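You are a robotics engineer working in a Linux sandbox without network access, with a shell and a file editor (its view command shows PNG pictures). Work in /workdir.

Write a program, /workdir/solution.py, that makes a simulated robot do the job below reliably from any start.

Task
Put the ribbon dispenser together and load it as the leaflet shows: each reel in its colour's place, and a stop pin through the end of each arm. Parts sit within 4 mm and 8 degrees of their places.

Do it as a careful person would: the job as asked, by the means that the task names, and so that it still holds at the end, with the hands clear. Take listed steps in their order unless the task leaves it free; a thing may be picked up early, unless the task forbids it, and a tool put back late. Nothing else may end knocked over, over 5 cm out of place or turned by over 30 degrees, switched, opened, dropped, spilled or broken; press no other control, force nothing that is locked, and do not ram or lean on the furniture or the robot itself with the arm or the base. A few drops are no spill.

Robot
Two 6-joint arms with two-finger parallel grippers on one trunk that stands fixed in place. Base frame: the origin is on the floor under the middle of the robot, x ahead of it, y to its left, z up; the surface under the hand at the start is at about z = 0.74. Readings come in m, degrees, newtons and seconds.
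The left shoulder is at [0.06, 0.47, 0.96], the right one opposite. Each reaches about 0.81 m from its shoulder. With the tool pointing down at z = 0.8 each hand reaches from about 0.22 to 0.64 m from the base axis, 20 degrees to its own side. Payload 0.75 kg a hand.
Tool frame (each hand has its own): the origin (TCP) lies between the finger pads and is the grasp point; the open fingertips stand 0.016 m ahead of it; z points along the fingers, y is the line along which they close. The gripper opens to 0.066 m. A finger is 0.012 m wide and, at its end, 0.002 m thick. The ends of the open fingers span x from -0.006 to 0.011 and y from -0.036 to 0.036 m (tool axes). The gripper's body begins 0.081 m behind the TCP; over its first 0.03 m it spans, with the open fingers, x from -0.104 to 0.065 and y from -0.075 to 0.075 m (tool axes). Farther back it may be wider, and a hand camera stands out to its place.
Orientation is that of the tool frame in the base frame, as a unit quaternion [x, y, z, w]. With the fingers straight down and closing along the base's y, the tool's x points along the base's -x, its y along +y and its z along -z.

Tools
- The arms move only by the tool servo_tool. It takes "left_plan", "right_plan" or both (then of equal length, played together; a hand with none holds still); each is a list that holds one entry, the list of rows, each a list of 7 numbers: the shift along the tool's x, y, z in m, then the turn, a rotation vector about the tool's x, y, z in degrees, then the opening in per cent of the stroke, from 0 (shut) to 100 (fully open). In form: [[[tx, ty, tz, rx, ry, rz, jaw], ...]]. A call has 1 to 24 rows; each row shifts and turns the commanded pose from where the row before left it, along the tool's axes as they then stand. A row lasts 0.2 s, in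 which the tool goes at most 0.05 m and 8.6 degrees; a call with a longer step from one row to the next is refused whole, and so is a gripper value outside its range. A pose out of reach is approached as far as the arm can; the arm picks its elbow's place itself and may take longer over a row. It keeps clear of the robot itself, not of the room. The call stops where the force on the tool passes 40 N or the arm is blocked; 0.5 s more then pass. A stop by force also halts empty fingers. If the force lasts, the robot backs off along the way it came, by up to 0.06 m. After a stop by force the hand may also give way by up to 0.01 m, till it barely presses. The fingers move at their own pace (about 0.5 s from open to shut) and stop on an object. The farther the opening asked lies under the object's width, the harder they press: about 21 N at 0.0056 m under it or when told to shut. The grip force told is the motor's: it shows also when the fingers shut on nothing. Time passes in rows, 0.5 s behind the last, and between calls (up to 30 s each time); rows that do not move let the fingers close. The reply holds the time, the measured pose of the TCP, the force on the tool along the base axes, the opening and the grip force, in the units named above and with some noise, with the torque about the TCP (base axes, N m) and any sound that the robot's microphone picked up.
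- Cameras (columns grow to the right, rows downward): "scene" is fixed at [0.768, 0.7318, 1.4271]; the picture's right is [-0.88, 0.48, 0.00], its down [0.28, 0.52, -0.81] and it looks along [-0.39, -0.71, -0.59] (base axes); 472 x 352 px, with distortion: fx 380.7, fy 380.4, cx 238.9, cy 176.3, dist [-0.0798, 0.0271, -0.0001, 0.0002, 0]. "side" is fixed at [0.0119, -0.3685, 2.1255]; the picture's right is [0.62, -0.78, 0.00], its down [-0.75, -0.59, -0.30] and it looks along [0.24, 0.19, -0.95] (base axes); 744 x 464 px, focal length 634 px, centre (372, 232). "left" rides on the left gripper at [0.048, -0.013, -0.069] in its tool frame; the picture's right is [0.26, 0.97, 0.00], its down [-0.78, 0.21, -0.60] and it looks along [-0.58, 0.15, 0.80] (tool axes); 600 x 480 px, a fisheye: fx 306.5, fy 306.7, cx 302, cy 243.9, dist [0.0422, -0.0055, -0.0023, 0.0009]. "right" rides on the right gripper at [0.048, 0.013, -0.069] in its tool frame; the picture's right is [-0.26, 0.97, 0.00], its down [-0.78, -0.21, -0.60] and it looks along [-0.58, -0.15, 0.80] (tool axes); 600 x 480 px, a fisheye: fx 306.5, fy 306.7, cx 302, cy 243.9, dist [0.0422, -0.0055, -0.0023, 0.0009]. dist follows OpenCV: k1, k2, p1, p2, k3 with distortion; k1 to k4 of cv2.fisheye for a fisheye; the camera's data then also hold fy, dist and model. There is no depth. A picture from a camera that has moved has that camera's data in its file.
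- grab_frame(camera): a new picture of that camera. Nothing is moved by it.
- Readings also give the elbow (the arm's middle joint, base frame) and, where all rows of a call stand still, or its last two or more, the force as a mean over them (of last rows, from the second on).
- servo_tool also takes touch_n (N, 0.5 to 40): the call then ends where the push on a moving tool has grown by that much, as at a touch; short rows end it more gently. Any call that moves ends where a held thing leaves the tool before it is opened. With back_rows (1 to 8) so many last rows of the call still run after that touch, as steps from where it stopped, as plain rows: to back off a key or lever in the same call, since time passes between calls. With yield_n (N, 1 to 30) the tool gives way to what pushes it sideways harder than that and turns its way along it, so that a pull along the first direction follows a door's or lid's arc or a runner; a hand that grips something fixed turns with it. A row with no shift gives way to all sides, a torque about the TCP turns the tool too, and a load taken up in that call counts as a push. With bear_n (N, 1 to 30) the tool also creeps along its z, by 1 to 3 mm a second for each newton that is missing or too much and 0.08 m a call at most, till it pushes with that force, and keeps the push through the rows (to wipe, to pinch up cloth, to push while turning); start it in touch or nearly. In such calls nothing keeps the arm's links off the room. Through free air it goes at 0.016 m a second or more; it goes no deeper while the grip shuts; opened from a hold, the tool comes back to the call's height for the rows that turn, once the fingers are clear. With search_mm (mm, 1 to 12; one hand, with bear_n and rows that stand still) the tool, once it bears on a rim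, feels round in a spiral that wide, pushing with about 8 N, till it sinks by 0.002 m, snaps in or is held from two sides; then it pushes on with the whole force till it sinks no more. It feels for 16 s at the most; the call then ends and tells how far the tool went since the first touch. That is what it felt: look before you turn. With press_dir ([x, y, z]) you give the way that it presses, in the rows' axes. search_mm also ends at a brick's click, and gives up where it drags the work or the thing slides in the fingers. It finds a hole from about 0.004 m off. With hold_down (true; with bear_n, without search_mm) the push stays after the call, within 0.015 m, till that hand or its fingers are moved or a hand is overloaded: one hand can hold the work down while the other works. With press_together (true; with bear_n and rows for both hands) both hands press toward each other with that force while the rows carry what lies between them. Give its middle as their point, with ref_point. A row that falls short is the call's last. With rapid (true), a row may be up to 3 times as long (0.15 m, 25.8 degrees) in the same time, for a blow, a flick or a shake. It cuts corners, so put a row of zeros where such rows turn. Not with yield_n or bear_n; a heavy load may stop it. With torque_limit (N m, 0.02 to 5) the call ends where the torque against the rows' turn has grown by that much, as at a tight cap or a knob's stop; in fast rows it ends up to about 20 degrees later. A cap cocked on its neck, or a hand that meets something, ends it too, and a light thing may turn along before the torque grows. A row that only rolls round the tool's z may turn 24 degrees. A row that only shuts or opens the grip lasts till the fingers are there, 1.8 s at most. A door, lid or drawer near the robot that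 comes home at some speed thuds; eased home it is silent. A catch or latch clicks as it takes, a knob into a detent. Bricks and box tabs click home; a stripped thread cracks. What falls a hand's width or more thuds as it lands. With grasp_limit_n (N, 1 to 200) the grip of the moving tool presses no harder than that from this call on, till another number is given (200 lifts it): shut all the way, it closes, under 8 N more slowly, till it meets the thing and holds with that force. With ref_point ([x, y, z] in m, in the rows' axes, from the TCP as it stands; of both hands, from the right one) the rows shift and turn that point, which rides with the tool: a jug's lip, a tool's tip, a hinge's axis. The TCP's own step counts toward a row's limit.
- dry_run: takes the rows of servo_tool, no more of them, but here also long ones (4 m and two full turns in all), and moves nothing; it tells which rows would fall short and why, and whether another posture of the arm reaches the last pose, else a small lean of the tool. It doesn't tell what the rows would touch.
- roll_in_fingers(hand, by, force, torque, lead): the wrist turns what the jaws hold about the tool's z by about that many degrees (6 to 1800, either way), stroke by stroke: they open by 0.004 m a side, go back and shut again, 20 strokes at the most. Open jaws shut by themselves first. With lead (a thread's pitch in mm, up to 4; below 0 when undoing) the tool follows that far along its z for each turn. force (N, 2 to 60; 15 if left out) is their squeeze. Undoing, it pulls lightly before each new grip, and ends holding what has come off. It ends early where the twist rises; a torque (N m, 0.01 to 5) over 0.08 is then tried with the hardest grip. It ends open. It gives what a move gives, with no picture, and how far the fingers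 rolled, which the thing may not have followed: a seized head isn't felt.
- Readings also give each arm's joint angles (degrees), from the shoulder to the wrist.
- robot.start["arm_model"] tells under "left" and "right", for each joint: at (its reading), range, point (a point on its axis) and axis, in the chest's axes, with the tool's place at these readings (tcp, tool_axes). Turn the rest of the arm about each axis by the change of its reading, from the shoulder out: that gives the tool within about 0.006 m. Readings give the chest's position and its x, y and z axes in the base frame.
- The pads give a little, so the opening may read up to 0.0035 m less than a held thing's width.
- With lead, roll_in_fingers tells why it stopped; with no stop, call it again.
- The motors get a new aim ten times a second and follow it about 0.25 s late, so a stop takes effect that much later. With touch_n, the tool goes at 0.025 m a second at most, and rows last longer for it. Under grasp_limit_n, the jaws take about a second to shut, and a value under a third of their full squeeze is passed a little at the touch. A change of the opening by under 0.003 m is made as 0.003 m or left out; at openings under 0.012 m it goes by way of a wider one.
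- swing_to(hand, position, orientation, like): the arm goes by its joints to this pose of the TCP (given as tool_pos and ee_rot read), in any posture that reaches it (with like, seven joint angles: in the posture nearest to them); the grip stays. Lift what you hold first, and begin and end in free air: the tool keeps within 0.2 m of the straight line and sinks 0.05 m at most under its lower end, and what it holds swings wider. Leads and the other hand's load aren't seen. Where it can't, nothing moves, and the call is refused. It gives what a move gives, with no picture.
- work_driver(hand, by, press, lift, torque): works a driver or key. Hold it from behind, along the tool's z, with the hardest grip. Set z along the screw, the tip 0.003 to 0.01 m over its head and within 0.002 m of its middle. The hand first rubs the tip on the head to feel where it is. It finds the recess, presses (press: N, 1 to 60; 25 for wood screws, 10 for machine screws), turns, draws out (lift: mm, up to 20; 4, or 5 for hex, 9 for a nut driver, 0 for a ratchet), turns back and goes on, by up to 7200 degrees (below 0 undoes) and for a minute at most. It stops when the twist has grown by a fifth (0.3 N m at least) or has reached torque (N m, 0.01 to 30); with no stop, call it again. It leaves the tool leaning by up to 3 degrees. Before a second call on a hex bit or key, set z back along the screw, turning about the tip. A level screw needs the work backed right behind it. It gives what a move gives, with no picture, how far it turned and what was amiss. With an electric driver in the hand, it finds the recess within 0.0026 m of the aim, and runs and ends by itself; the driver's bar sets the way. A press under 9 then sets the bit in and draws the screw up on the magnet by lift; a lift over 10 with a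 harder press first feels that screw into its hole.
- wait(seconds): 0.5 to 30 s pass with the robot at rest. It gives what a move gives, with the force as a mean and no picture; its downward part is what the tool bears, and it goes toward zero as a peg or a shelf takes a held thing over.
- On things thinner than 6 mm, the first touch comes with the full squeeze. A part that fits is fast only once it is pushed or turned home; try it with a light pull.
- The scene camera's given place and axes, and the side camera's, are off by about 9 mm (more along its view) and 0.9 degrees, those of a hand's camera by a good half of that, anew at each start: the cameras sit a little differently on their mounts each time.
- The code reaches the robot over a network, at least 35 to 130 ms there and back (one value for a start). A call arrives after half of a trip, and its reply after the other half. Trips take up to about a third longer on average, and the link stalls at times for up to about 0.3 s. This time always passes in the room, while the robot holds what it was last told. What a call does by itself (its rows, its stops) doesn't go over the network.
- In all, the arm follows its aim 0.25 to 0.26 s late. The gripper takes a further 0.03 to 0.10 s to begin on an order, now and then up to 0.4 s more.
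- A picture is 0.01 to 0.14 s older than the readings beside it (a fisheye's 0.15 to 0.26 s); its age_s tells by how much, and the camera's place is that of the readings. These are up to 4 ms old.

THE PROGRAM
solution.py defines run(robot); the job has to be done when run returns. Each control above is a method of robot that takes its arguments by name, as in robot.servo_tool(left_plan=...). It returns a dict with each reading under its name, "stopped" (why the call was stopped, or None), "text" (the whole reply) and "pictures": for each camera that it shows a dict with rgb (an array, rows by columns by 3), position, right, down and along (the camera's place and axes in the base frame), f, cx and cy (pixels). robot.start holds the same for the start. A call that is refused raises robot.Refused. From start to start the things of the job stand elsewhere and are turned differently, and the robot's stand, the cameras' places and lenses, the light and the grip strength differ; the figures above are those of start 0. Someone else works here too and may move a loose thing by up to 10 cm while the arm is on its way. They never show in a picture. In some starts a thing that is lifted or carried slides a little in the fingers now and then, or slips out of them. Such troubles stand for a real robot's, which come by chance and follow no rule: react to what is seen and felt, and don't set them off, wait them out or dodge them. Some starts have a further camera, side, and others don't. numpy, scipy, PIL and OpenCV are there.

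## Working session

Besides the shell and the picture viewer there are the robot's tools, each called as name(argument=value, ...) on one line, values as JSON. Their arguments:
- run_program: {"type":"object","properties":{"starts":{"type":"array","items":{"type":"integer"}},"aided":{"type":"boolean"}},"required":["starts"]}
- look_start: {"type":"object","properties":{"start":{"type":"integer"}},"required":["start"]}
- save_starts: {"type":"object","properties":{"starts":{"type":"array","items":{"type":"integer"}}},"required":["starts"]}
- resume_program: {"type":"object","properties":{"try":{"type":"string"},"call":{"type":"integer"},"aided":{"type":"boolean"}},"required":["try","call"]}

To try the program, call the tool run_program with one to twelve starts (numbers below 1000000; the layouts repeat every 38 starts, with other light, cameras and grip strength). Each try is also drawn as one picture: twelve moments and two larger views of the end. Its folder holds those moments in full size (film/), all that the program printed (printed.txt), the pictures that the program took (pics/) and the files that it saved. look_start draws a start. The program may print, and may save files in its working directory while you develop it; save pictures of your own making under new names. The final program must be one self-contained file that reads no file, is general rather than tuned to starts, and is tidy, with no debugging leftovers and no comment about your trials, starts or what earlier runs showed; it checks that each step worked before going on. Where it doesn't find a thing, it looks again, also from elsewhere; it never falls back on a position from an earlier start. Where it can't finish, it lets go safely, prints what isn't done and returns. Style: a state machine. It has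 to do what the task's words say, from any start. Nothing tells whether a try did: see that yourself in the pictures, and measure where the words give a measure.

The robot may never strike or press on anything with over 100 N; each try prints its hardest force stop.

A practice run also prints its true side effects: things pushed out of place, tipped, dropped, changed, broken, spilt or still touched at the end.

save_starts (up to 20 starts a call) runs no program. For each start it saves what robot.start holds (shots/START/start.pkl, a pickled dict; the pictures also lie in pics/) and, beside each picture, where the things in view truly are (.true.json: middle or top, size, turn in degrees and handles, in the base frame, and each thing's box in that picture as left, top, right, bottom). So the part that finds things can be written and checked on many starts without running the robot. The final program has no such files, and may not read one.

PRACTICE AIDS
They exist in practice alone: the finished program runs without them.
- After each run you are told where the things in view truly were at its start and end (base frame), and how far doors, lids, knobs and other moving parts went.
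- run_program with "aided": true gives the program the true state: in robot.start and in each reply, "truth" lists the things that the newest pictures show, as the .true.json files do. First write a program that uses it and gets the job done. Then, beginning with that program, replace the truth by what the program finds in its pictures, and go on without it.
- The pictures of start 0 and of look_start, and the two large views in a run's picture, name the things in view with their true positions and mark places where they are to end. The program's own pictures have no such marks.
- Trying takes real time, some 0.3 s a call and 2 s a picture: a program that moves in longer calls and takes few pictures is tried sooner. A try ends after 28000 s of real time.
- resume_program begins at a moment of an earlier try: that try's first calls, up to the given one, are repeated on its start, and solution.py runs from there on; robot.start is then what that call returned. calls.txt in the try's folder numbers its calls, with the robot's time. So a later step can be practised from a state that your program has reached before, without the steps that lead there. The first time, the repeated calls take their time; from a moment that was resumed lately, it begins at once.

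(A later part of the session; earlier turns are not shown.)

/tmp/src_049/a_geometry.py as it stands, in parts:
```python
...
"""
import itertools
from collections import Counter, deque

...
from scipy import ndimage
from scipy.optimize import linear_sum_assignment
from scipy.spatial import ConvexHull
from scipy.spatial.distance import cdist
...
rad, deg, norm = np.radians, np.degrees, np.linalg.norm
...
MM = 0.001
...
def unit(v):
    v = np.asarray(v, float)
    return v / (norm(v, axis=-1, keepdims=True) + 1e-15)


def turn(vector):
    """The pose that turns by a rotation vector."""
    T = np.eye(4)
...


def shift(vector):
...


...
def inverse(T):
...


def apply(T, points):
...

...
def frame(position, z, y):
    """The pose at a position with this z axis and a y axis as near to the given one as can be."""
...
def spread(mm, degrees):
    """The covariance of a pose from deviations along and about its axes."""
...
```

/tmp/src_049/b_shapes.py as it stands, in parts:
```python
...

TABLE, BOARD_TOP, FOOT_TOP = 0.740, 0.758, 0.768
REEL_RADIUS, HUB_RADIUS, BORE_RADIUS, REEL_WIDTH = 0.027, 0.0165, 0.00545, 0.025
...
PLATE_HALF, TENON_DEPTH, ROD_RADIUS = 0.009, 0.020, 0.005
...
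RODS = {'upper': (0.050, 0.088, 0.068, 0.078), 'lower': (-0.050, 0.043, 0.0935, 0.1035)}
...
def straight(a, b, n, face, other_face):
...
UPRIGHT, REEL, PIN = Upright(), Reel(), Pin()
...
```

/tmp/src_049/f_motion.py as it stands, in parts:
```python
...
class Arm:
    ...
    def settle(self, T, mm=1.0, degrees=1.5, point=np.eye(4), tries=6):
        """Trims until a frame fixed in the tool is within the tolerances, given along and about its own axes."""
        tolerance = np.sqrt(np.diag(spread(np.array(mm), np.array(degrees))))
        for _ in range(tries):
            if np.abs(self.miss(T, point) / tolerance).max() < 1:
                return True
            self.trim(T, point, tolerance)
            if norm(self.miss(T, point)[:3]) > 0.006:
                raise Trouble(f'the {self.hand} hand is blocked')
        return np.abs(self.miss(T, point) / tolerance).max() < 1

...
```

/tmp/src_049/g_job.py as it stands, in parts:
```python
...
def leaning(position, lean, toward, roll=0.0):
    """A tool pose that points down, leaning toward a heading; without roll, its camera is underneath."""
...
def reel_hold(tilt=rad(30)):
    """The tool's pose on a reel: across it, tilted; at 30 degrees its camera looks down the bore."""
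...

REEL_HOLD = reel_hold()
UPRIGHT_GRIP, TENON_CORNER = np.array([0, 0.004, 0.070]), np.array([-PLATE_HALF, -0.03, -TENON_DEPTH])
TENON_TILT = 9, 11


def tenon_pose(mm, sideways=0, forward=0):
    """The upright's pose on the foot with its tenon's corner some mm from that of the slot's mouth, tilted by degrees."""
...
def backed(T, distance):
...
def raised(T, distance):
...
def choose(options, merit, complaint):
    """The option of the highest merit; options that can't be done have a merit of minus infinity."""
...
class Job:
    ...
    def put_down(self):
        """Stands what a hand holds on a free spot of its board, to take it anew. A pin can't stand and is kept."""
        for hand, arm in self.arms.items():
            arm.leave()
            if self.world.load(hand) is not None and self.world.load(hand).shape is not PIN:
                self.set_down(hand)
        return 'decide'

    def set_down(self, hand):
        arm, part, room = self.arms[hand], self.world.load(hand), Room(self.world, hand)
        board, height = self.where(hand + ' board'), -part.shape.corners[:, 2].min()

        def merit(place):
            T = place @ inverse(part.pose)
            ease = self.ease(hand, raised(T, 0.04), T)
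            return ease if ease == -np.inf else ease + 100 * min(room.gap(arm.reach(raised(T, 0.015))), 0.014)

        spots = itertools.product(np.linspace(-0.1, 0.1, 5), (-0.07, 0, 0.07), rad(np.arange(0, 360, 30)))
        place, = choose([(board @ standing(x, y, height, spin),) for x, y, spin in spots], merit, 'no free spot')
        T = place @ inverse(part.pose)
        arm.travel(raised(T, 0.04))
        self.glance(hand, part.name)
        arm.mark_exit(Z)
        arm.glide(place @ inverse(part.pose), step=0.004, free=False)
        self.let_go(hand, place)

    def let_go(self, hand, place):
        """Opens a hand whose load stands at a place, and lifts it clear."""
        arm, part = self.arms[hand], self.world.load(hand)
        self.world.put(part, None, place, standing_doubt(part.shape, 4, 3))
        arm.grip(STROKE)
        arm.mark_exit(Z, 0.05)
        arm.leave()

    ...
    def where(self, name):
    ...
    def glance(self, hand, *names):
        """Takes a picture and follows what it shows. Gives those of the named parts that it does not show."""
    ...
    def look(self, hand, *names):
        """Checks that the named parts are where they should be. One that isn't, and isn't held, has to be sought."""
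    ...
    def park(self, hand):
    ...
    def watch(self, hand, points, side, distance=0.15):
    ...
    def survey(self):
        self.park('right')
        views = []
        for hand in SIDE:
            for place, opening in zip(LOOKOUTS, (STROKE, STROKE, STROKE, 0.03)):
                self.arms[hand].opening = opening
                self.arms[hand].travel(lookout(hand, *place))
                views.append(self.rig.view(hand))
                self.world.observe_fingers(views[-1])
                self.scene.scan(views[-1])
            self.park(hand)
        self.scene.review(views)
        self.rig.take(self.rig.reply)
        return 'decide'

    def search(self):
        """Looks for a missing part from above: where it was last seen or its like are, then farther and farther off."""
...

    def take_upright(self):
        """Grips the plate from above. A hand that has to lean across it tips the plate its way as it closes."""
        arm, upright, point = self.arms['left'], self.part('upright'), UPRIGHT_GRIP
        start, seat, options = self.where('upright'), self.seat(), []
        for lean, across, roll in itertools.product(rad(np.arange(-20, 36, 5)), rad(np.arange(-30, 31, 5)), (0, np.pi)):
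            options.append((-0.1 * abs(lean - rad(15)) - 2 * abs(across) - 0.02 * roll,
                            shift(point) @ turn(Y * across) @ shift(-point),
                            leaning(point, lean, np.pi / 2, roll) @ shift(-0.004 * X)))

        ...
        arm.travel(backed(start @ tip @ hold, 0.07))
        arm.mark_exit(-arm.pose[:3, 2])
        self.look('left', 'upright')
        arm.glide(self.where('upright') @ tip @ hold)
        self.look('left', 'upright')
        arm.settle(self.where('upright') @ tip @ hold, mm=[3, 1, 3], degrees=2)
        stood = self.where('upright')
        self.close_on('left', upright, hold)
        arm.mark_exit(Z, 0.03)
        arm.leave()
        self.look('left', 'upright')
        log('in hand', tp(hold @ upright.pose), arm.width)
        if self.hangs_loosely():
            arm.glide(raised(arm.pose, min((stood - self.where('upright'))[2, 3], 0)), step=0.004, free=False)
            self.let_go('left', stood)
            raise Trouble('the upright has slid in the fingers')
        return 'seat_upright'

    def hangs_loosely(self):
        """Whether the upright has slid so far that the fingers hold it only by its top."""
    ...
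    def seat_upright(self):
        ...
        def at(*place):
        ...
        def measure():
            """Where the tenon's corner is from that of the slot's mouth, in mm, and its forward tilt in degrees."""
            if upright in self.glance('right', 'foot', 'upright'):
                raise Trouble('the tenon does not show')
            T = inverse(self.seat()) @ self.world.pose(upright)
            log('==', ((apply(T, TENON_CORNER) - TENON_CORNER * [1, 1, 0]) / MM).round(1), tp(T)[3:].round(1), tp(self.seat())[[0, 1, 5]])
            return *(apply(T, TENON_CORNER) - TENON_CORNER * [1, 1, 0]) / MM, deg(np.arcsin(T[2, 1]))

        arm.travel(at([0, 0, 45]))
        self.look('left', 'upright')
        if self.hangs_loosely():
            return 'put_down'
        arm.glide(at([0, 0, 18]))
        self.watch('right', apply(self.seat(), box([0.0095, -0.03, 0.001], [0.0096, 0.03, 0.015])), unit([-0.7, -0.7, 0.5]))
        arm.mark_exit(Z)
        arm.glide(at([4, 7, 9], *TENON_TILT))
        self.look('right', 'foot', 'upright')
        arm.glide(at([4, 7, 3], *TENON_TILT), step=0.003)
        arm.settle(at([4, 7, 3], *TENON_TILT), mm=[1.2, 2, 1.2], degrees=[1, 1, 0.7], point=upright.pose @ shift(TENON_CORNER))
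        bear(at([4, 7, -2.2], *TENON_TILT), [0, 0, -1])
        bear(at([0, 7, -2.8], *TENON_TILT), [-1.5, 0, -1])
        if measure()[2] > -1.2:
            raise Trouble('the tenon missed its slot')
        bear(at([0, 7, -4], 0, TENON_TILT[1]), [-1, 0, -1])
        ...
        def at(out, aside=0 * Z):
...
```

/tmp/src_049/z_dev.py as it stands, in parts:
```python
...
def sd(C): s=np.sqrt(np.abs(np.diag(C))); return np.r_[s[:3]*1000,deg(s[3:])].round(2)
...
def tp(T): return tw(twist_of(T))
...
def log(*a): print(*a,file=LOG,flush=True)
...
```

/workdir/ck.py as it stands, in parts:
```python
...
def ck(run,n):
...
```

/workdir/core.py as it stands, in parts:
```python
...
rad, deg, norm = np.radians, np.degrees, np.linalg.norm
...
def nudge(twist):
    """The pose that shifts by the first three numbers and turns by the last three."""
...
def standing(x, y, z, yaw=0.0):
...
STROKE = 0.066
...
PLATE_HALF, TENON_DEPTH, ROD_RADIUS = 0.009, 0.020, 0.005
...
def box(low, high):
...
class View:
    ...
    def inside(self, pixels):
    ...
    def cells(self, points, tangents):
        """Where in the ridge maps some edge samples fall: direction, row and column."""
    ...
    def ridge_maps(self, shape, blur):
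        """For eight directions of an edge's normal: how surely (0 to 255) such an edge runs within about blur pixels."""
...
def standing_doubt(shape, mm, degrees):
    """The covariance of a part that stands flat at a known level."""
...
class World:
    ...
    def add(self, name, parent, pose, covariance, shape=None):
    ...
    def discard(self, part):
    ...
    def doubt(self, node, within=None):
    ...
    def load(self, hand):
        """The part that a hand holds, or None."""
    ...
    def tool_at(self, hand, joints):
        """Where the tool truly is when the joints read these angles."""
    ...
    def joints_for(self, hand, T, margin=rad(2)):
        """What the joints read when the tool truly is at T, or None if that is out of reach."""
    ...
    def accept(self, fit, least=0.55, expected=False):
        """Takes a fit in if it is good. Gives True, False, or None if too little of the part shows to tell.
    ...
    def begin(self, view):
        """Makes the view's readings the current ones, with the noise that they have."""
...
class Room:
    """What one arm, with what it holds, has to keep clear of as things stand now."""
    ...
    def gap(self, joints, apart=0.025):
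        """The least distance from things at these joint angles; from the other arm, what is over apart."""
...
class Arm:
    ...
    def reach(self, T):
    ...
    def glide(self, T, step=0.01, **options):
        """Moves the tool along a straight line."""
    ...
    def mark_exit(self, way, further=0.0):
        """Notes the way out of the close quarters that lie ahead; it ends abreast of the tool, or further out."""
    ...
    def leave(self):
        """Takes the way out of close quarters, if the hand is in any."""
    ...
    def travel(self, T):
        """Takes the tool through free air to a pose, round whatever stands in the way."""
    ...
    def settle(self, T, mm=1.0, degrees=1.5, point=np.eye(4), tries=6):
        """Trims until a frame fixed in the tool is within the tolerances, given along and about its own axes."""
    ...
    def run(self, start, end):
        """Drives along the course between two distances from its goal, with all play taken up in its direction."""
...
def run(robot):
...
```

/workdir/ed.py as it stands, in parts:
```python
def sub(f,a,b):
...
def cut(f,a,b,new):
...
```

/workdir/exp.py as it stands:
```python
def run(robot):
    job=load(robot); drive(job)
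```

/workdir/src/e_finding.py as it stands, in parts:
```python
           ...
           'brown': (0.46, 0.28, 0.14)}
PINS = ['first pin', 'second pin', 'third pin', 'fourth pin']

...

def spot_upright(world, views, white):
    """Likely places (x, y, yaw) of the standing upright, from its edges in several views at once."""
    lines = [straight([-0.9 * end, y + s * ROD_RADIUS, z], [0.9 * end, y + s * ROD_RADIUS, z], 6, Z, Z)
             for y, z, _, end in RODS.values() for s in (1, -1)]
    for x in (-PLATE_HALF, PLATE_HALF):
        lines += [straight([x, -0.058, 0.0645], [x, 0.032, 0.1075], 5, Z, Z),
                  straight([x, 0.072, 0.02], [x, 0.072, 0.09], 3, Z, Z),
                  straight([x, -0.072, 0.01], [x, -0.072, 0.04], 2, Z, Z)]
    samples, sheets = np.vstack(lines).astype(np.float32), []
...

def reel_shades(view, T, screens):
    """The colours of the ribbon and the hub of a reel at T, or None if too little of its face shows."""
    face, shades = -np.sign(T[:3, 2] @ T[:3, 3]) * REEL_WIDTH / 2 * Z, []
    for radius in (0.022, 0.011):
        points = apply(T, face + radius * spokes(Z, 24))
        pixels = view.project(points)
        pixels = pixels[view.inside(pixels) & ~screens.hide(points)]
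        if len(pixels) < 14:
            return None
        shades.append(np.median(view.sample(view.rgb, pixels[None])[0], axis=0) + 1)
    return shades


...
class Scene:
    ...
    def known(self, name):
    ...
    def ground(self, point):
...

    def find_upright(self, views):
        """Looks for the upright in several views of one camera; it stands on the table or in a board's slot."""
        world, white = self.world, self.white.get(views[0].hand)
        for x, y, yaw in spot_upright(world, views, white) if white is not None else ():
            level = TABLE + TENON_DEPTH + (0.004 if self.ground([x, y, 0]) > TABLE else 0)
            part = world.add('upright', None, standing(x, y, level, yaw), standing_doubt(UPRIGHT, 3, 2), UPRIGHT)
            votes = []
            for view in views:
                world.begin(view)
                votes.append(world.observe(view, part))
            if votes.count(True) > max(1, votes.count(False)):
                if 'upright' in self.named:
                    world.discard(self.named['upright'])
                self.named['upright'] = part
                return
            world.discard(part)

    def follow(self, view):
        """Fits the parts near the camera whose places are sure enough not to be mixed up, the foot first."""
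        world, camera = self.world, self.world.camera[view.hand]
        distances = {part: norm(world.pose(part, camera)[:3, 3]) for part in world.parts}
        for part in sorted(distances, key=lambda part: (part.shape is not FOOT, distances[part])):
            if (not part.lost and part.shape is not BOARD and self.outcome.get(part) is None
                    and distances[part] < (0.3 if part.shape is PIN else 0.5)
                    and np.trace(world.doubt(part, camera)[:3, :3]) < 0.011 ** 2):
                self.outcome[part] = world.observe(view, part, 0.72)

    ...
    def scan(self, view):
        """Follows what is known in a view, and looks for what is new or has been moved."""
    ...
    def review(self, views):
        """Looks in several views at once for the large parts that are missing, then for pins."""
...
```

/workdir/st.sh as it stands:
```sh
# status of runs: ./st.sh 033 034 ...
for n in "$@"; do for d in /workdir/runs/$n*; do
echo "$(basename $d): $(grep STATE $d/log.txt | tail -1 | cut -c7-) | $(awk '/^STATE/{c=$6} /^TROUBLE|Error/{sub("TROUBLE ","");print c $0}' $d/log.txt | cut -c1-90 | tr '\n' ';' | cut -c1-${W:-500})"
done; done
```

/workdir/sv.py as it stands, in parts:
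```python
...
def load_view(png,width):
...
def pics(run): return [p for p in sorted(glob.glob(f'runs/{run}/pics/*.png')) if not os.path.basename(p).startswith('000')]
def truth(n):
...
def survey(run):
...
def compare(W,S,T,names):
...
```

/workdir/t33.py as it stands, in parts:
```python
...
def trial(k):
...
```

```bash
cd /workdir && cat > e_tmp.py <<'EOF'
from ed import *
cut('e_finding.py','def spot_upright(','def reel_shades(','''def spot_upright(world, views, white, down, levels):
    """Likely poses of the upright with a given side down, from its edges in several views at once.

    levels gives, for places on the table, the heights that it may rest at there."""
    rest = inverse(frame(0.045 * Z, -np.array(down), Y))
    rest = shift(-apply(rest, UPRIGHT.corners)[:, 2].min() * Z) @ rest
    flank = ROD_RADIUS * unit(np.cross(down, X))
    lines = [straight([-0.9 * end, y, z] + s * flank, [0.9 * end, y, z] + s * flank, 6, Z, Z)
             for y, z, _, end in RODS.values() for s in (1, -1)]
    for x in (-PLATE_HALF, PLATE_HALF):
        lines += [straight([x, -0.058, 0.0645], [x, 0.032, 0.1075], 5, Z, Z),
                  straight([x, 0.072, 0.02], [x, 0.072, 0.09], 3, Z, Z),
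                  straight([x, -0.072, 0.01], [x, -0.072, 0.04], 2, Z, Z)]
    samples = np.float32(apply(rest, np.vstack(lines)[:, :3]))
    ways, sheets = np.float32(np.vstack(lines)[:, 3:6] @ rest[:3, :3].T), []
    for view in views:
        red, green, blue = np.log((cv2.blur(view.rgb, (3, 3)) + 1.0) / white).transpose(2, 0, 1)
        wood = ((red - blue > 0.2) & (red - green < 0.3) & (red > -1.3)).astype(np.uint8)
        shown = cv2.erode((red > -1.3).astype(np.uint8), np.ones((9, 9))) * view.inside(np.indices(view.size).T)
        back = inverse(world.tool_at(view.hand, view.joints) @ world.camera[view.hand].pose).astype(np.float32)
        sheets.append((view, back, shown, shown * cv2.dilate(wood, np.ones((5, 5)))))

    def merit(places, blur):
        turns = Rotation.from_euler('xyz', places[:, 3:]).as_matrix().astype(np.float32).transpose(0, 2, 1)
        points, tangents, total, count = samples @ turns + np.float32(places[:, None, :3]), ways @ turns, 0.0, 30.0
        for view, back, shown, gate in sheets:
            direction, v, u = view.cells(apply(back, points), tangents @ back[:3, :3].T)
            total += (view.ridge_maps(UPRIGHT, blur)[direction, v, u] * gate[v, u]).sum(1)
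            count += shown[v, u].sum(1)
        return total / count

    places = np.array([[*place, 0, 0, yaw] for place in levels for yaw in rad(np.arange(0, 360, 10))])
    scatter = np.r_[MM, MM, 0.5 * MM, rad([0.8 * (down[0] != 0)] * 2 + [0.8])]
    for blur, step, kept in ((5, 4, 1500), (3, 2, 300), (2, 1, 60), (1, 0, 60)):
        merits = np.concatenate([merit(batch, blur) for batch in np.array_split(places, len(places) // 4000 + 1)])
        best = places[np.argsort(-merits)[:kept]]
        places = np.repeat(best, 25, 0) + step * scatter * world.random.standard_normal((25 * kept, 6))
    distinct = []
    for place in best:
        if all(norm((place - other) * [1, 1, 0, 0, 0, 0.1]) > 0.02 for other in distinct):
            distinct.append(place)
    return [shift(place[:3]) @ turn(Rotation.from_euler('xyz', place[3:]).as_rotvec()) @ rest for place in distinct[:3]]


''')
cut('e_finding.py','    def find_upright(','    def follow(','''    def try_upright(self, views, pose, prior):
        """Adds an upright at a pose and fits it to some views. Gives it, and how much the views speak for it."""
        part, merit = self.world.add('upright', None, pose, prior, UPRIGHT), 0.0
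        for view in views:
            self.world.begin(view)
            fit = self.world.fit(view, part)
            merit += (fit.support - 0.5 - 0.2 * (self.world.accept(fit) is False)) * fit.evidence
        return part, merit

    def find_upright(self, views):
        """Looks for the upright in several views of one camera: standing on its tenon, else fallen to either side."""
        world, white = self.world, self.white.get(views[0].hand)
        cameras = [(world.tool_at(view.hand, view.joints) @ world.camera[view.hand].pose)[:2, 3] for view in views]
        grid = np.mgrid[0.25:0.8:0.012, -0.05:0.58:0.012].reshape(2, -1).T
        grid = grid[cdist(grid, cameras).min(1) < 0.32]
        grounds = np.array([self.ground([x, y, 0]) for x, y in grid])
        trials = []
        for down in RESTS if white is not None and len(grid) else ():
            stands = down[0] == 0
            levels = np.c_[grid, grounds]
            if stands:
                levels = np.vstack([levels, levels[grounds > TABLE] - SLOT_DEPTH * Z])
            for pose in spot_upright(world, views, white, down, levels):
                prior = spread(np.array([3, 3, 2]), np.array([0.3, 0.3, 2])) if stands else spread(3, 3)
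                part, merit = copy.deepcopy(self).try_upright(views, pose, prior)
                trials.append((merit, pose, prior))
                log('upright?', down, tp(pose), round(merit, 1))
            if max(merit for merit, _, _ in trials) > 20:
                break
        merit, pose, prior = max(trials, key=lambda trial: trial[0], default=(0, None, None))
        if merit > 10:
            if 'upright' in self.named:
                world.discard(self.named['upright'])
            self.named['upright'], _ = self.try_upright(views, pose, prior)

''')
sub('e_finding.py','''PINS = [''','''# What points down, in the upright's own frame, while it stands and when it has fallen onto the end of a rod.
RESTS = [(0, 0, -1), (0.68, 0.32, -0.67), (-0.68, 0.32, -0.67), (0.52, 0, -0.85), (-0.52, 0, -0.85)]
PINS = [''')
sub('b_shapes.py','TABLE, BOARD_TOP, FOOT_TOP = 0.740, 0.758, 0.768','TABLE, BOARD_TOP, FOOT_TOP, SLOT_DEPTH = 0.740, 0.758, 0.768, 0.014')
sub('a_geometry.py','import itertools\n','import copy\nimport itertools\n')
sub('a_geometry.py','from scipy.optimize import linear_sum_assignment\n','')
EOF
python3 e_tmp.py && python3 build.py && grep -n "linear_sum" src/*.py; python3 - <<'EOF'
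from sv import *
for n in (0,1,8): print([ (t['centre'],t['size']) for t in truth(n) if 'upright' in t['name']])
EOF
```

```text
[([0.49, 0.341, 0.81], [0.208, 0.144, 0.132])]
[([0.509, 0.349, 0.81], [0.208, 0.144, 0.132])]
[([0.695, 0.274, 0.806], [0.208, 0.144, 0.132])]
```

```bash
cd /workdir && cat > t34.py <<'EOF'
from sv import *
def j2(run):
    L=[]; core.log=lambda *a: L.append(a) if a[0]=='upright?' else None
    t=time.process_time(); W,S,V=survey(run); T=truth(int(run.split('start')[1]))
    return f"{run[:3]}_{run.split('start')[1]:3} {time.process_time()-t:.0f}s "+str([float(a[3]) for a in L])+compare(W,S,T,['upright'])
if __name__=='__main__':
    seen={}
    for d in sorted(glob.glob('runs/*')):
        r=d[5:]
        if int(r[:3])>=33 and os.path.exists(d+'/log.txt') and open(d+'/log.txt').read(2000).count('STATE survey') and len(pics(r))>=8: seen[r.split('start')[1]]=r
    from multiprocessing import Pool
    with Pool(os.cpu_count()) as p:
        for l in p.map(j2,list(seen.values())): print(l)
EOF
nproc; time python3 t34.py
```

```text
2
035_0   20s [56.8]
033_1   19s [64.3]upright [ 5. -6.] -0.7
034_2   14s [57.5]
035_3   15s [62.4]
035_5   14s [45.1]
034_8   14s [29.4]
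034_10  15s [31.8]
038_20  18s [60.9]
035_30  17s [47.4]upright [-6.  6.] 0.0
035_15  16s [39.7]upright [-8.  7.] 0.4
040_11  16s [55.5]upright [-7.  0.] 0.3
040_12  15s [47.9]
038_13  14s [68.5]upright [-6.  6.] 0.7
038_16  14s [44.8]
038_17  13s [43.0]upright [ 6. -2.] -0.4
038_4   12s [49.9]
040_6   13s [43.2]
042_14  12s [56.0]
040_19  13s [27.1]
040_21  14s [52.6]
040_7   18s [51.7]
040_9   13s [59.7]
042_22  12s [20.1]
042_23  16s [54.3]upright [ 9. -3.] -0.3
042_24  15s [52.6]upright [4. 5.] 1.1
042_25  15s [63.9]
046_26  13s [52.1]
042_27  16s [48.8]
042_28  12s [53.4]
046_29  17s [42.0]
046_31  18s [61.1]upright [-4.  5.] 0.9
046_32  18s [57.9]upright [-1.  7.] 0.6
046_33  20s [63.7]
046_34  19s [48.4]
046_35  18s [52.7]upright [-9.  5.] 0.8
046_36  12s [63.6]
046_37  17s [70.3]upright [-10.   5.] 0.3
049_230 18s [58.1]
049_233 19s [48.6]
049_236 18s [36.5]
049_238 19s [30.9]
049_239 22s [58.7]upright [-6.  4.] 0.3
049_243 20s [41.4]upright [-7.  6.] 0.1
049_244 23s [34.5]
049_245 20s [46.6]upright [ 6. -3.] -0.5
049_247 19s [49.5]
049_248 17s [53.8]
049_250 21s [36.7]
049_258 18s [45.3]upright [-4.  6.] -0.0
real	8m3.075s
user	13m18.012s
sys	0m4.729s
```

```bash
cd /workdir && cat > e_tmp.py <<'EOF'
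from ed import *
sub('e_finding.py','''    scatter = np.r_[MM, MM, 0.5 * MM, rad([0.8 * (down[0] != 0)] * 2 + [0.8])]
''','''    scatter = np.repeat([MM, rad(0.8)], 3) * ([1, 1, 0, 0, 0, 1] if down[0] == 0 else 1)
''')
sub('e_finding.py','''prior = spread(np.array([3, 3, 2]), np.array([0.3, 0.3, 2])) if stands else spread(3, 3)''','''prior = standing_doubt(UPRIGHT, 3, 2) if stands else spread(3, 3)''')
EOF
python3 e_tmp.py && python3 build.py && cat > t35.py <<'EOF'
# replay the search pictures of 049_start233
from sv import *
run='049_start233'; job=ck(run,62); W,S=job.world,job.scene
P=pics(run); print(len(P),[os.path.basename(p) for p in P[8:26]])
core.log=lambda *a: print('   ',*a)
V=deque(maxlen=4)
for p in [p for p in P if 62<int(os.path.basename(p).split('_')[0])<112 and 'left' in p][:7]:
    v=load_view(p,0.066); W.begin(v); V.append(v); t=time.process_time()
    S.scan(v); S.review(V); print(os.path.basename(p),W.pose(W.camera['left'])[:3,3].round(2),S.known('upright'),round(time.process_time()-t))
    if S.known('upright'): T=W.pose(S.named['upright']); print(apply(T,[0,0,.04575])*1000,-T[2,:3],sd(W.doubt(S.named['upright']))); break
EOF
python3 t35.py; grep -i -A3 "upright" runs/049_start233/printed.txt | head; ls runs/049_start233 | grep -v "^ck_\|^o0"
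```

```text
124 ['048_left.png', '056_left.png', '068_left.png', '076_left.png', '082_left.png', '086_left.png', '091_left.png', '096_left.png', '100_left.png', '104_left.png', '108_left.png', '112_left.png', '117_left.png', '122_left.png', '126_left.png', '129_left.png', '133_left.png', '139_right.png']
068_left.png [ 0.37 -0.03  0.94] False 0
076_left.png [0.57 0.42 0.94] False 0
    upright? (0, 0, -1) [ 686.62  -47.42  760.     -0.     -0.   -103.88] -30.5
    upright? (0.68, 0.32, -0.67) [ 700.34  305.52  761.25   50.79   30.92 -146.34] 30.3
    upright? (0.68, 0.32, -0.67) [597.85 -23.45 763.63 -20.09  37.88  -4.04] -15.5
    upright? (0.68, 0.32, -0.67) [594.88 -36.72 760.15 -19.13  39.63 -10.3 ] -12.0
082_left.png [0.54 0.35 1.04] True 12
[677.14 284.59 795.06] [ 0.66  0.27 -0.71] [1.09 1.63 0.99 0.23 0.18 0.2 ]
undone: ['upright', 'cream', 'teal', 'pink', 'brown', 'first pin', 'second pin', 'yellow', 'green', 'orange', 'blue', 'red', 'purple', 'third pin', 'fourth pin']
calls.txt
film
film.png
log.txt
pics
printed.txt
solution.py
```

```bash
cd /workdir && cat > e_tmp.py <<'EOF'
from ed import *
sub('g_job.py','''REEL_HOLD = reel_hold()
UPRIGHT_GRIP, TENON_CORNER = np.array([0, 0.004, 0.070]), np.array([-PLATE_HALF, -0.03, -TENON_DEPTH])
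TENON_TILT = 9, 11
''','''def upright_hold(lean, roll):
    """The tool's pose on the upright: astride its plate, leaning from the front."""
    return leaning(UPRIGHT_GRIP, lean, np.pi / 2, roll) @ shift(-0.004 * X)


REEL_HOLD = reel_hold()
UPRIGHT_GRIP, TENON_CORNER = np.array([0, 0.004, 0.070]), np.array([-PLATE_HALF, -0.03, -TENON_DEPTH])
TENON_TILT = 9, 11
''')
cut('g_job.py','    def set_down(self, hand):','    def let_go(','''    def set_down(self, hand):
        arm, part, room = self.arms[hand], self.world.load(hand), Room(self.world, hand)
        board, height = self.where(hand + ' board'), -part.shape.corners[:, 2].min()
        again = self.seating_hold() if part.shape is UPRIGHT else inverse(part.pose)

        def merit(place):
            T = place @ inverse(part.pose)
            ease = min(self.ease(hand, raised(T, 0.04), T), self.ease(hand, backed(place @ again, 0.07), place @ again))
            if ease == -np.inf:
                return ease
            return ease + 100 * min(room.gap(arm.reach(raised(T, 0.015))), 0.014) - abs(arm.reach(T)[5]) / 50

        spots = itertools.product(np.linspace(-0.1, 0.1, 6), (-0.07, -0.035, 0.035, 0.07), rad(np.arange(0, 360, 20)))
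        place, = choose([(board @ standing(x, y, height, spin),) for x, y, spin in spots], merit, 'there is no free spot')
        arm.travel(raised(place @ inverse(part.pose), 0.04))
        self.glance(hand, part.name)
        arm.mark_exit(Z)
        arm.glide(raised(place @ inverse(part.pose), 0.008))
        arm.settle(raised(place @ inverse(part.pose), 0.008), mm=3, degrees=1.5)
        arm.glide(place @ inverse(part.pose), step=0.002, free=False)
        self.let_go(hand, place)

''')
cut('g_job.py','    def take_upright(self):','''        self.park('right')
        arm.opening = STROKE
        arm.travel(backed(start''','''    def seating(self, hold):
        """The poses that the left hand passes as it seats the upright in some hold."""
        seat = self.seat()
        return raised(seat @ hold, 0.06), seat @ hold, seat @ tenon_pose([0, 0, 0], *TENON_TILT) @ hold

    def seating_hold(self):
        holds = [(upright_hold(lean, roll),) for lean in rad([15, 25, 35]) for roll in (0, np.pi)]
        return choose(holds, lambda hold: self.ease('left', *self.seating(hold)), 'the slot is out of reach')[0]

    def take_upright(self):
        """Grips the plate by its top, if possible so that it can be seated in the same hold.

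        A hand that has to lean across the plate tips it its way as it closes."""
        arm, upright, point = self.arms['left'], self.part('upright'), UPRIGHT_GRIP
        start, room, options = self.where('upright'), Room(self.world, 'left', STROKE, ignore=[upright], alone=True), []
        for lean, roll in itertools.product(rad(np.arange(-20, 71, 5)), (0, np.pi)):
            hold = upright_hold(lean, roll)
            seating = self.ease('left', *self.seating(hold)) if lean < rad(46) else -np.inf
            for across in rad(np.arange(-30, 31, 5)):
                bonus = -np.interp(deg(lean), [-20, 15, 35, 70], [0.06, 0, 0.035, 0.3]) - 2 * abs(across) - 0.02 * roll
                options.append((bonus, seating, shift(point) @ turn(Y * across) @ shift(-point), hold))

        def merit(bonus, seating, tip, hold):
            grasp = start @ tip @ hold
            ease = self.ease('left', backed(grasp, 0.07), grasp, raised(grasp, 0.03))
            if ease == -np.inf or room.gap(arm.reach(grasp)) < 0.005:
                return -np.inf
            return bonus + max(min(ease, seating), ease - 1.2)

        _, _, tip, hold = choose(options, merit, 'the upright is out of reach')
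        log('hold', tp(tip)[4], tp(hold))
''')
sub('g_job.py','''        arm.mark_exit(Z, 0.03)
        arm.leave()
        self.look('left', 'upright')
''','''        arm.mark_exit(Z, 0.03)
        arm.leave()
        self.glance('left', 'upright')
''')
sub('g_job.py','''        arm.travel(at([0, 0, 45]))
        self.look('left', 'upright')
        if self.hangs_loosely():
            return 'put_down'
        arm.glide(at([0, 0, 18]))
        self.watch('right', apply(self.seat(), box([0.0095, -0.03, 0.001], [0.0096, 0.03, 0.015])), unit([-0.7, -0.7, 0.5]))
        arm.mark_exit(Z)
''','''        if any(self.world.joints_for('left', T) is None for T in self.seating(inverse(upright.pose))):
            return 'put_down'
        arm.travel(at([0, 0, 45]))
        unseen = self.glance('left', 'upright')
        arm.glide(at([0, 0, 18]))
        self.watch('right', apply(self.seat(), box([0.0095, -0.03, 0.001], [0.0096, 0.03, 0.015])), unit([-0.7, -0.7, 0.5]))
        if unseen:
            self.look('right', 'foot', 'upright')
        if self.hangs_loosely():
            return 'put_down'
        arm.mark_exit(Z)
''')
sub('g_job.py','''        """Stands what a hand holds on a free spot of its board, to take it anew. A pin can't stand and is kept."""
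        for hand, arm in self.arms.items():
            arm.leave()
''','''        """Stands what a hand holds on a free spot of its board, to take it anew. A pin can't stand and is kept."""
        for hand, arm in self.arms.items():
            arm.leave()
''')
EOF
python3 e_tmp.py && python3 build.py && python3 build.py exp.py && python3 -c "import solution" && cat > t36.py <<'EOF'
# what would take_upright choose at the checkpoints of earlier runs?
from ck import *
import re
class Stop(Exception): pass
def lg(*a):
    if a[0]=='hold': raise Stop(a)
core.log=lg
seen={}
for f in sorted(glob.glob('runs/04[0-9]_*/log.txt')):
    m=re.search(r'STATE take_upright 0 at call (\d+)',open(f).read())
    if m: seen[f.split('/')[1].split('start')[1]]=(f.split('/')[1],int(m[1]))
for run,n in seen.values():
    try: job=ck(run,n)
    except Exception as e: print(run,'load',e); continue
    t=time.time() if 0 else 0
    try: job.take_upright()
    except Stop as s:
        _,ac,h=s.args[0]; H=nudge(np.r_[h[:3]/1000,rad(h[3:])])
        print(run[9:],f'ac{ac:.0f} lean{deg(np.arcsin(H[1,2])):.0f} {"r" if H[1,0]>0 else ""} seat{deg(job.ease("left",*job.seating(H))):.0f}',end=' | ')
    except Trouble as e: print(run,e)
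EOF
time python3 t36.py
```

```text
11 ac0 lean15  seat25 | 12 ac0 lean35  seat20 | 19 ac0 lean-5  seat8 | 21 ac0 lean25  seat24 | 6 ac0 lean20  seat25 | 7 ac0 lean15  seat25 | 9 ac0 lean15  seat25 | 14 ac0 lean15  seat25 | 22 ac0 lean-5  seat17 | 23 ac0 lean15  seat25 | 24 ac0 lean15  seat25 | 25 ac0 lean15  seat25 | 26 ac0 lean35  seat23 | 27 ac0 lean15  seat25 | 28 ac0 lean15  seat25 | 29 ac-5 lean10  seat15 | 31 ac0 lean15  seat25 | 32 ac0 lean15  seat25 | 33 ac0 lean15  seat25 | 34 ac0 lean30  seat24 | 35 ac0 lean15  seat25 | 36 ac0 lean25  seat22 | 37 ac0 lean25  seat21 | 230 ac0 lean20  seat25 | 233 ac0 lean25  seat25 | 236 ac20 lean-5  seat-inf | 238 ac0 lean35  seat21 | 239 ac0 lean15  seat25 | 243 ac0 lean-5 r seat20 | 244 ac0 lean0  seat20 | 245 ac0 lean15  seat25 | 247 ac0 lean-5  seat10 | 248 ac0 lean35  seat16 | 250 ac0 lean0  seat19 | 258 ac0 lean35  seat15 | 
real	0m17.248s
user	0m17.269s
sys	0m0.112s
```

```bash
cd /workdir && sed -n 25,33p runs/049_start233/log.txt | cut -c1-220; grep -n "STATE\|TROUBLE" runs/049_start236/log.txt | head -8; cat exp.py
```

```text
STATE place_foot 0 at call 33, t=65.7, cpu=14
   [34] 71.3 servo l n=24  p=[0.47, 0.0843, 0.8902] F=[-7.5, 6.2, -0.6] w=0.0401  
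   [35] 73.2 servo l n=7  p=[0.462, 0.0269, 0.817] F=[-7.2, 8.3, 0.9] w=0.0401  
  view 37 l foot:1.00/20/13 upright:1.00/11/1
   [38] 75.7 servo l n=3  p=[0.4609, 0.0257, 0.797] F=[0.7, -0.6, 1.5] w=0.0401  
   [39] 76.7 servo l n=2  p=[0.4561, 0.0252, 0.7913] F=[-6.5, 7.2, 1.7] w=0.0401  
    trim [ 1.76  0.49  1.06 -0.34 -0.08  0.16] -> [ 0.23 -3.54 -5.14  0.91 -0.42 -0.04]
TROUBLE place_foot 0 the left hand is blocked
   [40] 78.2 servo l n=5  p=[0.4561, 0.0251, 0.8194] F=[2.7, -1.2, -3.2] w=0.0401  
1:STATE survey 0 at call 1, t=1.1, cpu=1
25:STATE place_foot 0 at call 33, t=64.3, cpu=13
34:STATE place_foot 0 at call 45, t=85.1, cpu=14
44:STATE place_foot 0 at call 57, t=105.1, cpu=15
45:STATE take_upright 0 at call 58, t=106.2, cpu=15
46:TROUBLE take_upright 0 the upright is out of reach
47:STATE place_foot 0 at call 59, t=107.4, cpu=15
48:STATE take_upright 0 at call 60, t=108.5, cpu=15
def run(robot):
    job=load(robot); drive(job)
```

resume_program(try="049_start236", call=58)

```text
start 236: the program ran to its end; ended at 1337 s after 819 calls; force stops 0; side effects: none; picture: runs/050_start236/film.png
truly, at the start (base frame, m): dispenser foot middle [0.566, -0.017, 0.754], turned -85.0 degrees; dispenser upright middle [0.695, 0.274, 0.806], turned 156.0 degrees; ribbon reel middle [0.51, 0.396, 0.77], turned -99.0 degrees; ribbon reel middle [0.408, -0.406, 0.77], turned -93.0 degrees; ribbon reel middle [0.457, 0.318, 0.77], turned 43.0 degrees; ribbon reel middle [0.492, -0.41, 0.771], turned -93.0 degrees; ribbon reel middle [0.4, 0.239, 0.77], turned -99.0 degrees; ribbon reel middle [0.416, -0.234, 0.77], turned -93.0 degrees; ribbon reel middle [0.427, 0.409, 0.77], turned -99.0 degrees; ribbon reel middle [0.483, 0.226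, 0.77], turned -99.0 degrees; ribbon reel middle [0.481, -0.315, 0.77], turned -142.0 degrees; ribbon reel middle [0.5, -0.238, 0.77], turned -93.0 degrees; stop pin middle [0.638, -0.255, 0.761], turned -93.0 degrees; stop pin middle [0.636, -0.305, 0.761], turned -93.0 degrees; stop pin middle [0.634, -0.355, 0.761], turned -93.0 degrees; stop pin middle [0.631, -0.405, 0.761], turned -93.0 degrees
truly, at the end (base frame, m): dispenser foot middle [0.46, -0.022, 0.754], turned -89.0 degrees; dispenser upright middle [0.46, -0.022, 0.814], turned -89.0 degrees; ribbon reel middle [0.409, -0.002, 0.81], turned -179.0 degrees; ribbon reel middle [0.409, 0.023, 0.81], turned 1.0 degrees; ribbon reel middle [0.408, 0.048, 0.81], turned 1.0 degrees; ribbon reel middle [0.41, -0.045, 0.81], turned 1.0 degrees; ribbon reel middle [0.411, -0.07, 0.81], turned 1.0 degrees; ribbon reel middle [0.411, -0.095, 0.81], turned 1.0 degrees; ribbon reel middle [0.509, 0.001, 0.855], turned -179.0 degrees; ribbon reel middle [0.509, 0.026, 0.855], turned -179.0 degrees; ribbon reel middle [0.51, -0.042, 0.855], turned 2.0 degrees; ribbon reel middle [0.511, -0.068, 0.855], turned 1.0 degrees; stop pin middle [0.412, -0.116, 0.819], turned -22.0 degrees; stop pin middle [0.508, 0.047, 0.864], turned 19.0 degrees; stop pin middle [0.407, 0.07, 0.819], turned 19.0 degrees; stop pin middle [0.511, -0.088, 0.864], turned 19.0 degrees
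undone: []
```

```bash
cd /workdir && sed -i 's/if norm(self.miss(T, point)\[:3\]) > 0.006:/if norm(self.miss(T, point)[:3]) > 0.009:/' src/f_motion.py && python3 build.py && python3 build.py exp.py && python3 -c "import solution" && W=400 ./st.sh 050; grep -v "^   \[" runs/050_start236/log.txt | sed -n 1,34p | cut -c1-200
```

```text
050_start236: None 13 at call 877, t=1337.2, cpu=98 | 
resume at [106.2, 0.2512, 0.4502]
/workdir/runs/049_start236/ck_106.2_0.2514_0.4505_58.pkl
STATE take_upright 0 at call 59, t=107.3, cpu=1
hold 20.0 [   0.      7.98   69.65  124.72 -124.72    5.45]
  view 65 l upright:0.83/45/3 foot:1.00/27/1
  view 68 l upright:0.79/41/2 upright:0.79/41/0 foot:1.00/23/1
    trim [ 3.    1.62 -0.23 -0.08 -0.   -0.49] -> [ 2.25 -3.11 -0.8   1.24 -0.01  0.12]
    trim [ 2.25 -3.11 -0.8   1.24 -0.01  0.12] -> [ 1.38 -1.3  -1.07  0.62  0.09  0.02]
    trim [ 1.38 -1.3  -1.07  0.62  0.09  0.02] -> [-0.95  0.56 -1.82  0.17 -0.55  0.24]
in hand [-0.83  0.04  0.43 -1.27  0.69 -0.05] 0.0175
STATE seat_upright 0 at call 76, t=136.6, cpu=3
STATE put_down 0 at call 77, t=137.7, cpu=3
  view 75 l upright:0.79/25/1 upright:0.78/25/1
  view 80 l upright:0.90/25/0 foot:1.00/3/0 pink:0.94/31/2 blue:0.97/19/1
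STATE place_foot 0 at call 85, t=150.5, cpu=4
STATE take_upright 0 at call 86, t=151.6, cpu=4
hold 0.0 [   0.      7.28   72.29 -107.28  107.28   33.83]
  view 89 l upright:0.89/30/4 foot:1.00/20/4 pink:0.86/28/2
  view 92 l upright:0.90/18/1 foot:1.00/12/0 pink:0.70/26/2
    trim [ 0.19 -1.52  1.32  0.09 -0.1  -0.17] -> [ 1.93 -1.14  0.85  0.06  0.28 -0.22]
    trim [ 1.93 -1.14  0.85  0.06  0.28 -0.22] -> [ 0.4  -0.68  0.25 -0.1  -0.11  0.03]
in hand [-0.74  0.17  0.49 -0.09  0.63  0.02] 0.0175
STATE seat_upright 0 at call 99, t=169.8, cpu=6
  view 98 l upright:0.88/10/0 foot:1.00/31/0 pink:0.86/21/2
  view 103 l upright:0.91/10/1 foot:0.83/7/3 brown:0.98/6/1 pink:0.87/18/1
  view 109 r foot:0.98/24/4 upright:0.86/50/1 purple:0.20/7/3 brown:0.81/6/10 blue:0.94/12/1
== [-1.1  6.8 -3.8] [10.9 -9.2  0.2] [456.17 -26.27 -88.43]
  view 114 r foot:0.95/21/0 upright:0.87/53/19 purple:0.28/6/3 brown:0.88/7/9 blue:0.94/13/1
== [-0.9  2.5 -7.2] [11.   0.4  0.7] [454.7  -24.28 -88.85]
  view 118 r foot:0.83/17/2 upright:0.86/50/10 purple:0.67/6/1 brown:0.98/5/2 blue:0.99/11/0
== [-0.9  3.4 -4.8] [11.5  0.   0.4] [452.82 -24.29 -89.04]
  view 121 r foot:0.79/17/3 foot:0.79/17/3 upright:0.95/48/15 purple:0.67/6/1 brown:0.98/5/3 blue:0.99/11/0
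== [-0.9  1.7 -4.3] [12.6 -0.2 -0.1] [454.75 -24.36 -88.92]
  view 124 r foot:0.89/15/1 upright:0.92/48/30 upright:0.88/48/1 purple:0.83/6/1 brown:1.00/5/2 blue:0.99/11/0
```

resume_program(try="049_start233", call=56)

```text
start 233: the program ran to its end; ended at 1650 s after 898 calls; force stops 0; side effects: none; picture: runs/051_start233/film.png
truly, at the start (base frame, m): dispenser foot middle [0.457, 0.02, 0.754], turned -118.0 degrees; dispenser upright middle [0.615, 0.333, 0.806], turned -159.0 degrees; ribbon reel middle [0.379, 0.459, 0.77], turned -85.0 degrees; ribbon reel middle [0.321, -0.381, 0.77], turned -87.0 degrees; ribbon reel middle [0.303, 0.366, 0.77], turned -85.0 degrees; ribbon reel middle [0.405, -0.376, 0.77], turned -87.0 degrees; ribbon reel middle [0.31, 0.281, 0.77], turned -85.0 degrees; ribbon reel middle [0.311, -0.21, 0.77], turned -87.0 degrees; ribbon reel middle [0.295, 0.452, 0.77], turned -85.0 degrees; ribbon reel middle [0.393, 0.288, 0.77], turned -85.0 degrees; ribbon reel middle [0.316, -0.296, 0.77], turned -87.0 degrees; ribbon reel middle [0.395, -0.205, 0.77], turned -87.0 degrees; stop pin middle [0.535, -0.208, 0.761], turned -87.0 degrees; stop pin middle [0.538, -0.257, 0.761], turned -87.0 degrees; stop pin middle [0.54, -0.307, 0.761], turned -87.0 degrees; stop pin middle [0.543, -0.357, 0.761], turned -87.0 degrees
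truly, at the end (base frame, m): dispenser foot middle [0.358, 0.005, 0.754], turned -87.0 degrees; dispenser upright middle [0.358, 0.005, 0.814], turned -87.0 degrees; ribbon reel middle [0.307, 0.025, 0.81], turned -177.0 degrees; ribbon reel middle [0.306, 0.05, 0.81], turned 3.0 degrees; ribbon reel middle [0.305, 0.075, 0.81], turned -178.0 degrees; ribbon reel middle [0.309, -0.018, 0.81], turned 3.0 degrees; ribbon reel middle [0.31, -0.044, 0.81], turned -177.0 degrees; ribbon reel middle [0.326, -0.142, 0.767], turned 3.0 degrees; ribbon reel middle [0.407, 0.029, 0.855], turned -177.0 degrees; ribbon reel middle [0.406, 0.054, 0.855], turned -177.0 degrees; ribbon reel middle [0.409, -0.014, 0.855], turned 3.0 degrees; ribbon reel middle [0.41, -0.039, 0.855], turned 3.0 degrees; stop pin middle [0.405, 0.075, 0.864], turned 16.0 degrees; stop pin middle [0.536, -0.257, 0.761], turned -87.0 degrees; stop pin middle [0.539, -0.307, 0.761], turned -87.0 degrees; stop pin middle [0.411, -0.06, 0.864], turned 12.0 degrees
undone: ['purple', 'third pin', 'fourth pin']
```

resume_program(try="049_start243", call=51)

```text
start 243: the program ran to its end; ended at 1352 s after 858 calls; force stops 0; side effects: none; picture: runs/052_start243/film.png
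truly, at the start (base frame, m): dispenser foot middle [0.447, -0.042, 0.754], turned 134.0 degrees; dispenser upright middle [0.608, 0.298, 0.806], turned 70.0 degrees; ribbon reel middle [0.391, 0.371, 0.77], turned -90.0 degrees; ribbon reel middle [0.294, -0.408, 0.77], turned -92.0 degrees; ribbon reel middle [0.297, 0.285, 0.77], turned 147.0 degrees; ribbon reel middle [0.378, -0.411, 0.77], turned -92.0 degrees; ribbon reel middle [0.307, 0.199, 0.77], turned -90.0 degrees; ribbon reel middle [0.3, -0.236, 0.77], turned -92.0 degrees; ribbon reel middle [0.307, 0.371, 0.77], turned -90.0 degrees; ribbon reel middle [0.391, 0.199, 0.77], turned -90.0 degrees; ribbon reel middle [0.297, -0.322, 0.77], turned -92.0 degrees; ribbon reel middle [0.384, -0.239, 0.77], turned -92.0 degrees; stop pin middle [0.523, -0.255, 0.761], turned -92.0 degrees; stop pin middle [0.521, -0.305, 0.761], turned -92.0 degrees; stop pin middle [0.519, -0.355, 0.761], turned -92.0 degrees; stop pin middle [0.517, -0.405, 0.761], turned -92.0 degrees
truly, at the end (base frame, m): dispenser foot middle [0.345, -0.004, 0.754], turned 88.0 degrees; dispenser upright middle [0.346, -0.004, 0.814], turned -92.0 degrees; ribbon reel middle [0.297, 0.019, 0.81], turned 178.0 degrees; ribbon reel middle [0.297, 0.044, 0.81], turned -2.0 degrees; ribbon reel middle [0.298, 0.069, 0.81], turned 178.0 degrees; ribbon reel middle [0.295, -0.024, 0.81], turned -2.0 degrees; ribbon reel middle [0.294, -0.049, 0.81], turned 178.0 degrees; ribbon reel middle [0.293, -0.073, 0.81], turned -2.0 degrees; ribbon reel middle [0.396, 0.016, 0.855], turned 178.0 degrees; ribbon reel middle [0.397, 0.041, 0.855], turned 178.0 degrees; ribbon reel middle [0.395, -0.027, 0.855], turned -2.0 degrees; ribbon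 reel middle [0.394, -0.052, 0.855], turned -2.0 degrees; stop pin middle [0.292, -0.095, 0.819], turned 7.0 degrees; stop pin middle [0.299, 0.091, 0.819], turned 16.0 degrees; stop pin middle [0.398, 0.062, 0.864], turned 27.0 degrees; stop pin middle [0.393, -0.073, 0.864], turned 36.0 degrees
undone: []
```

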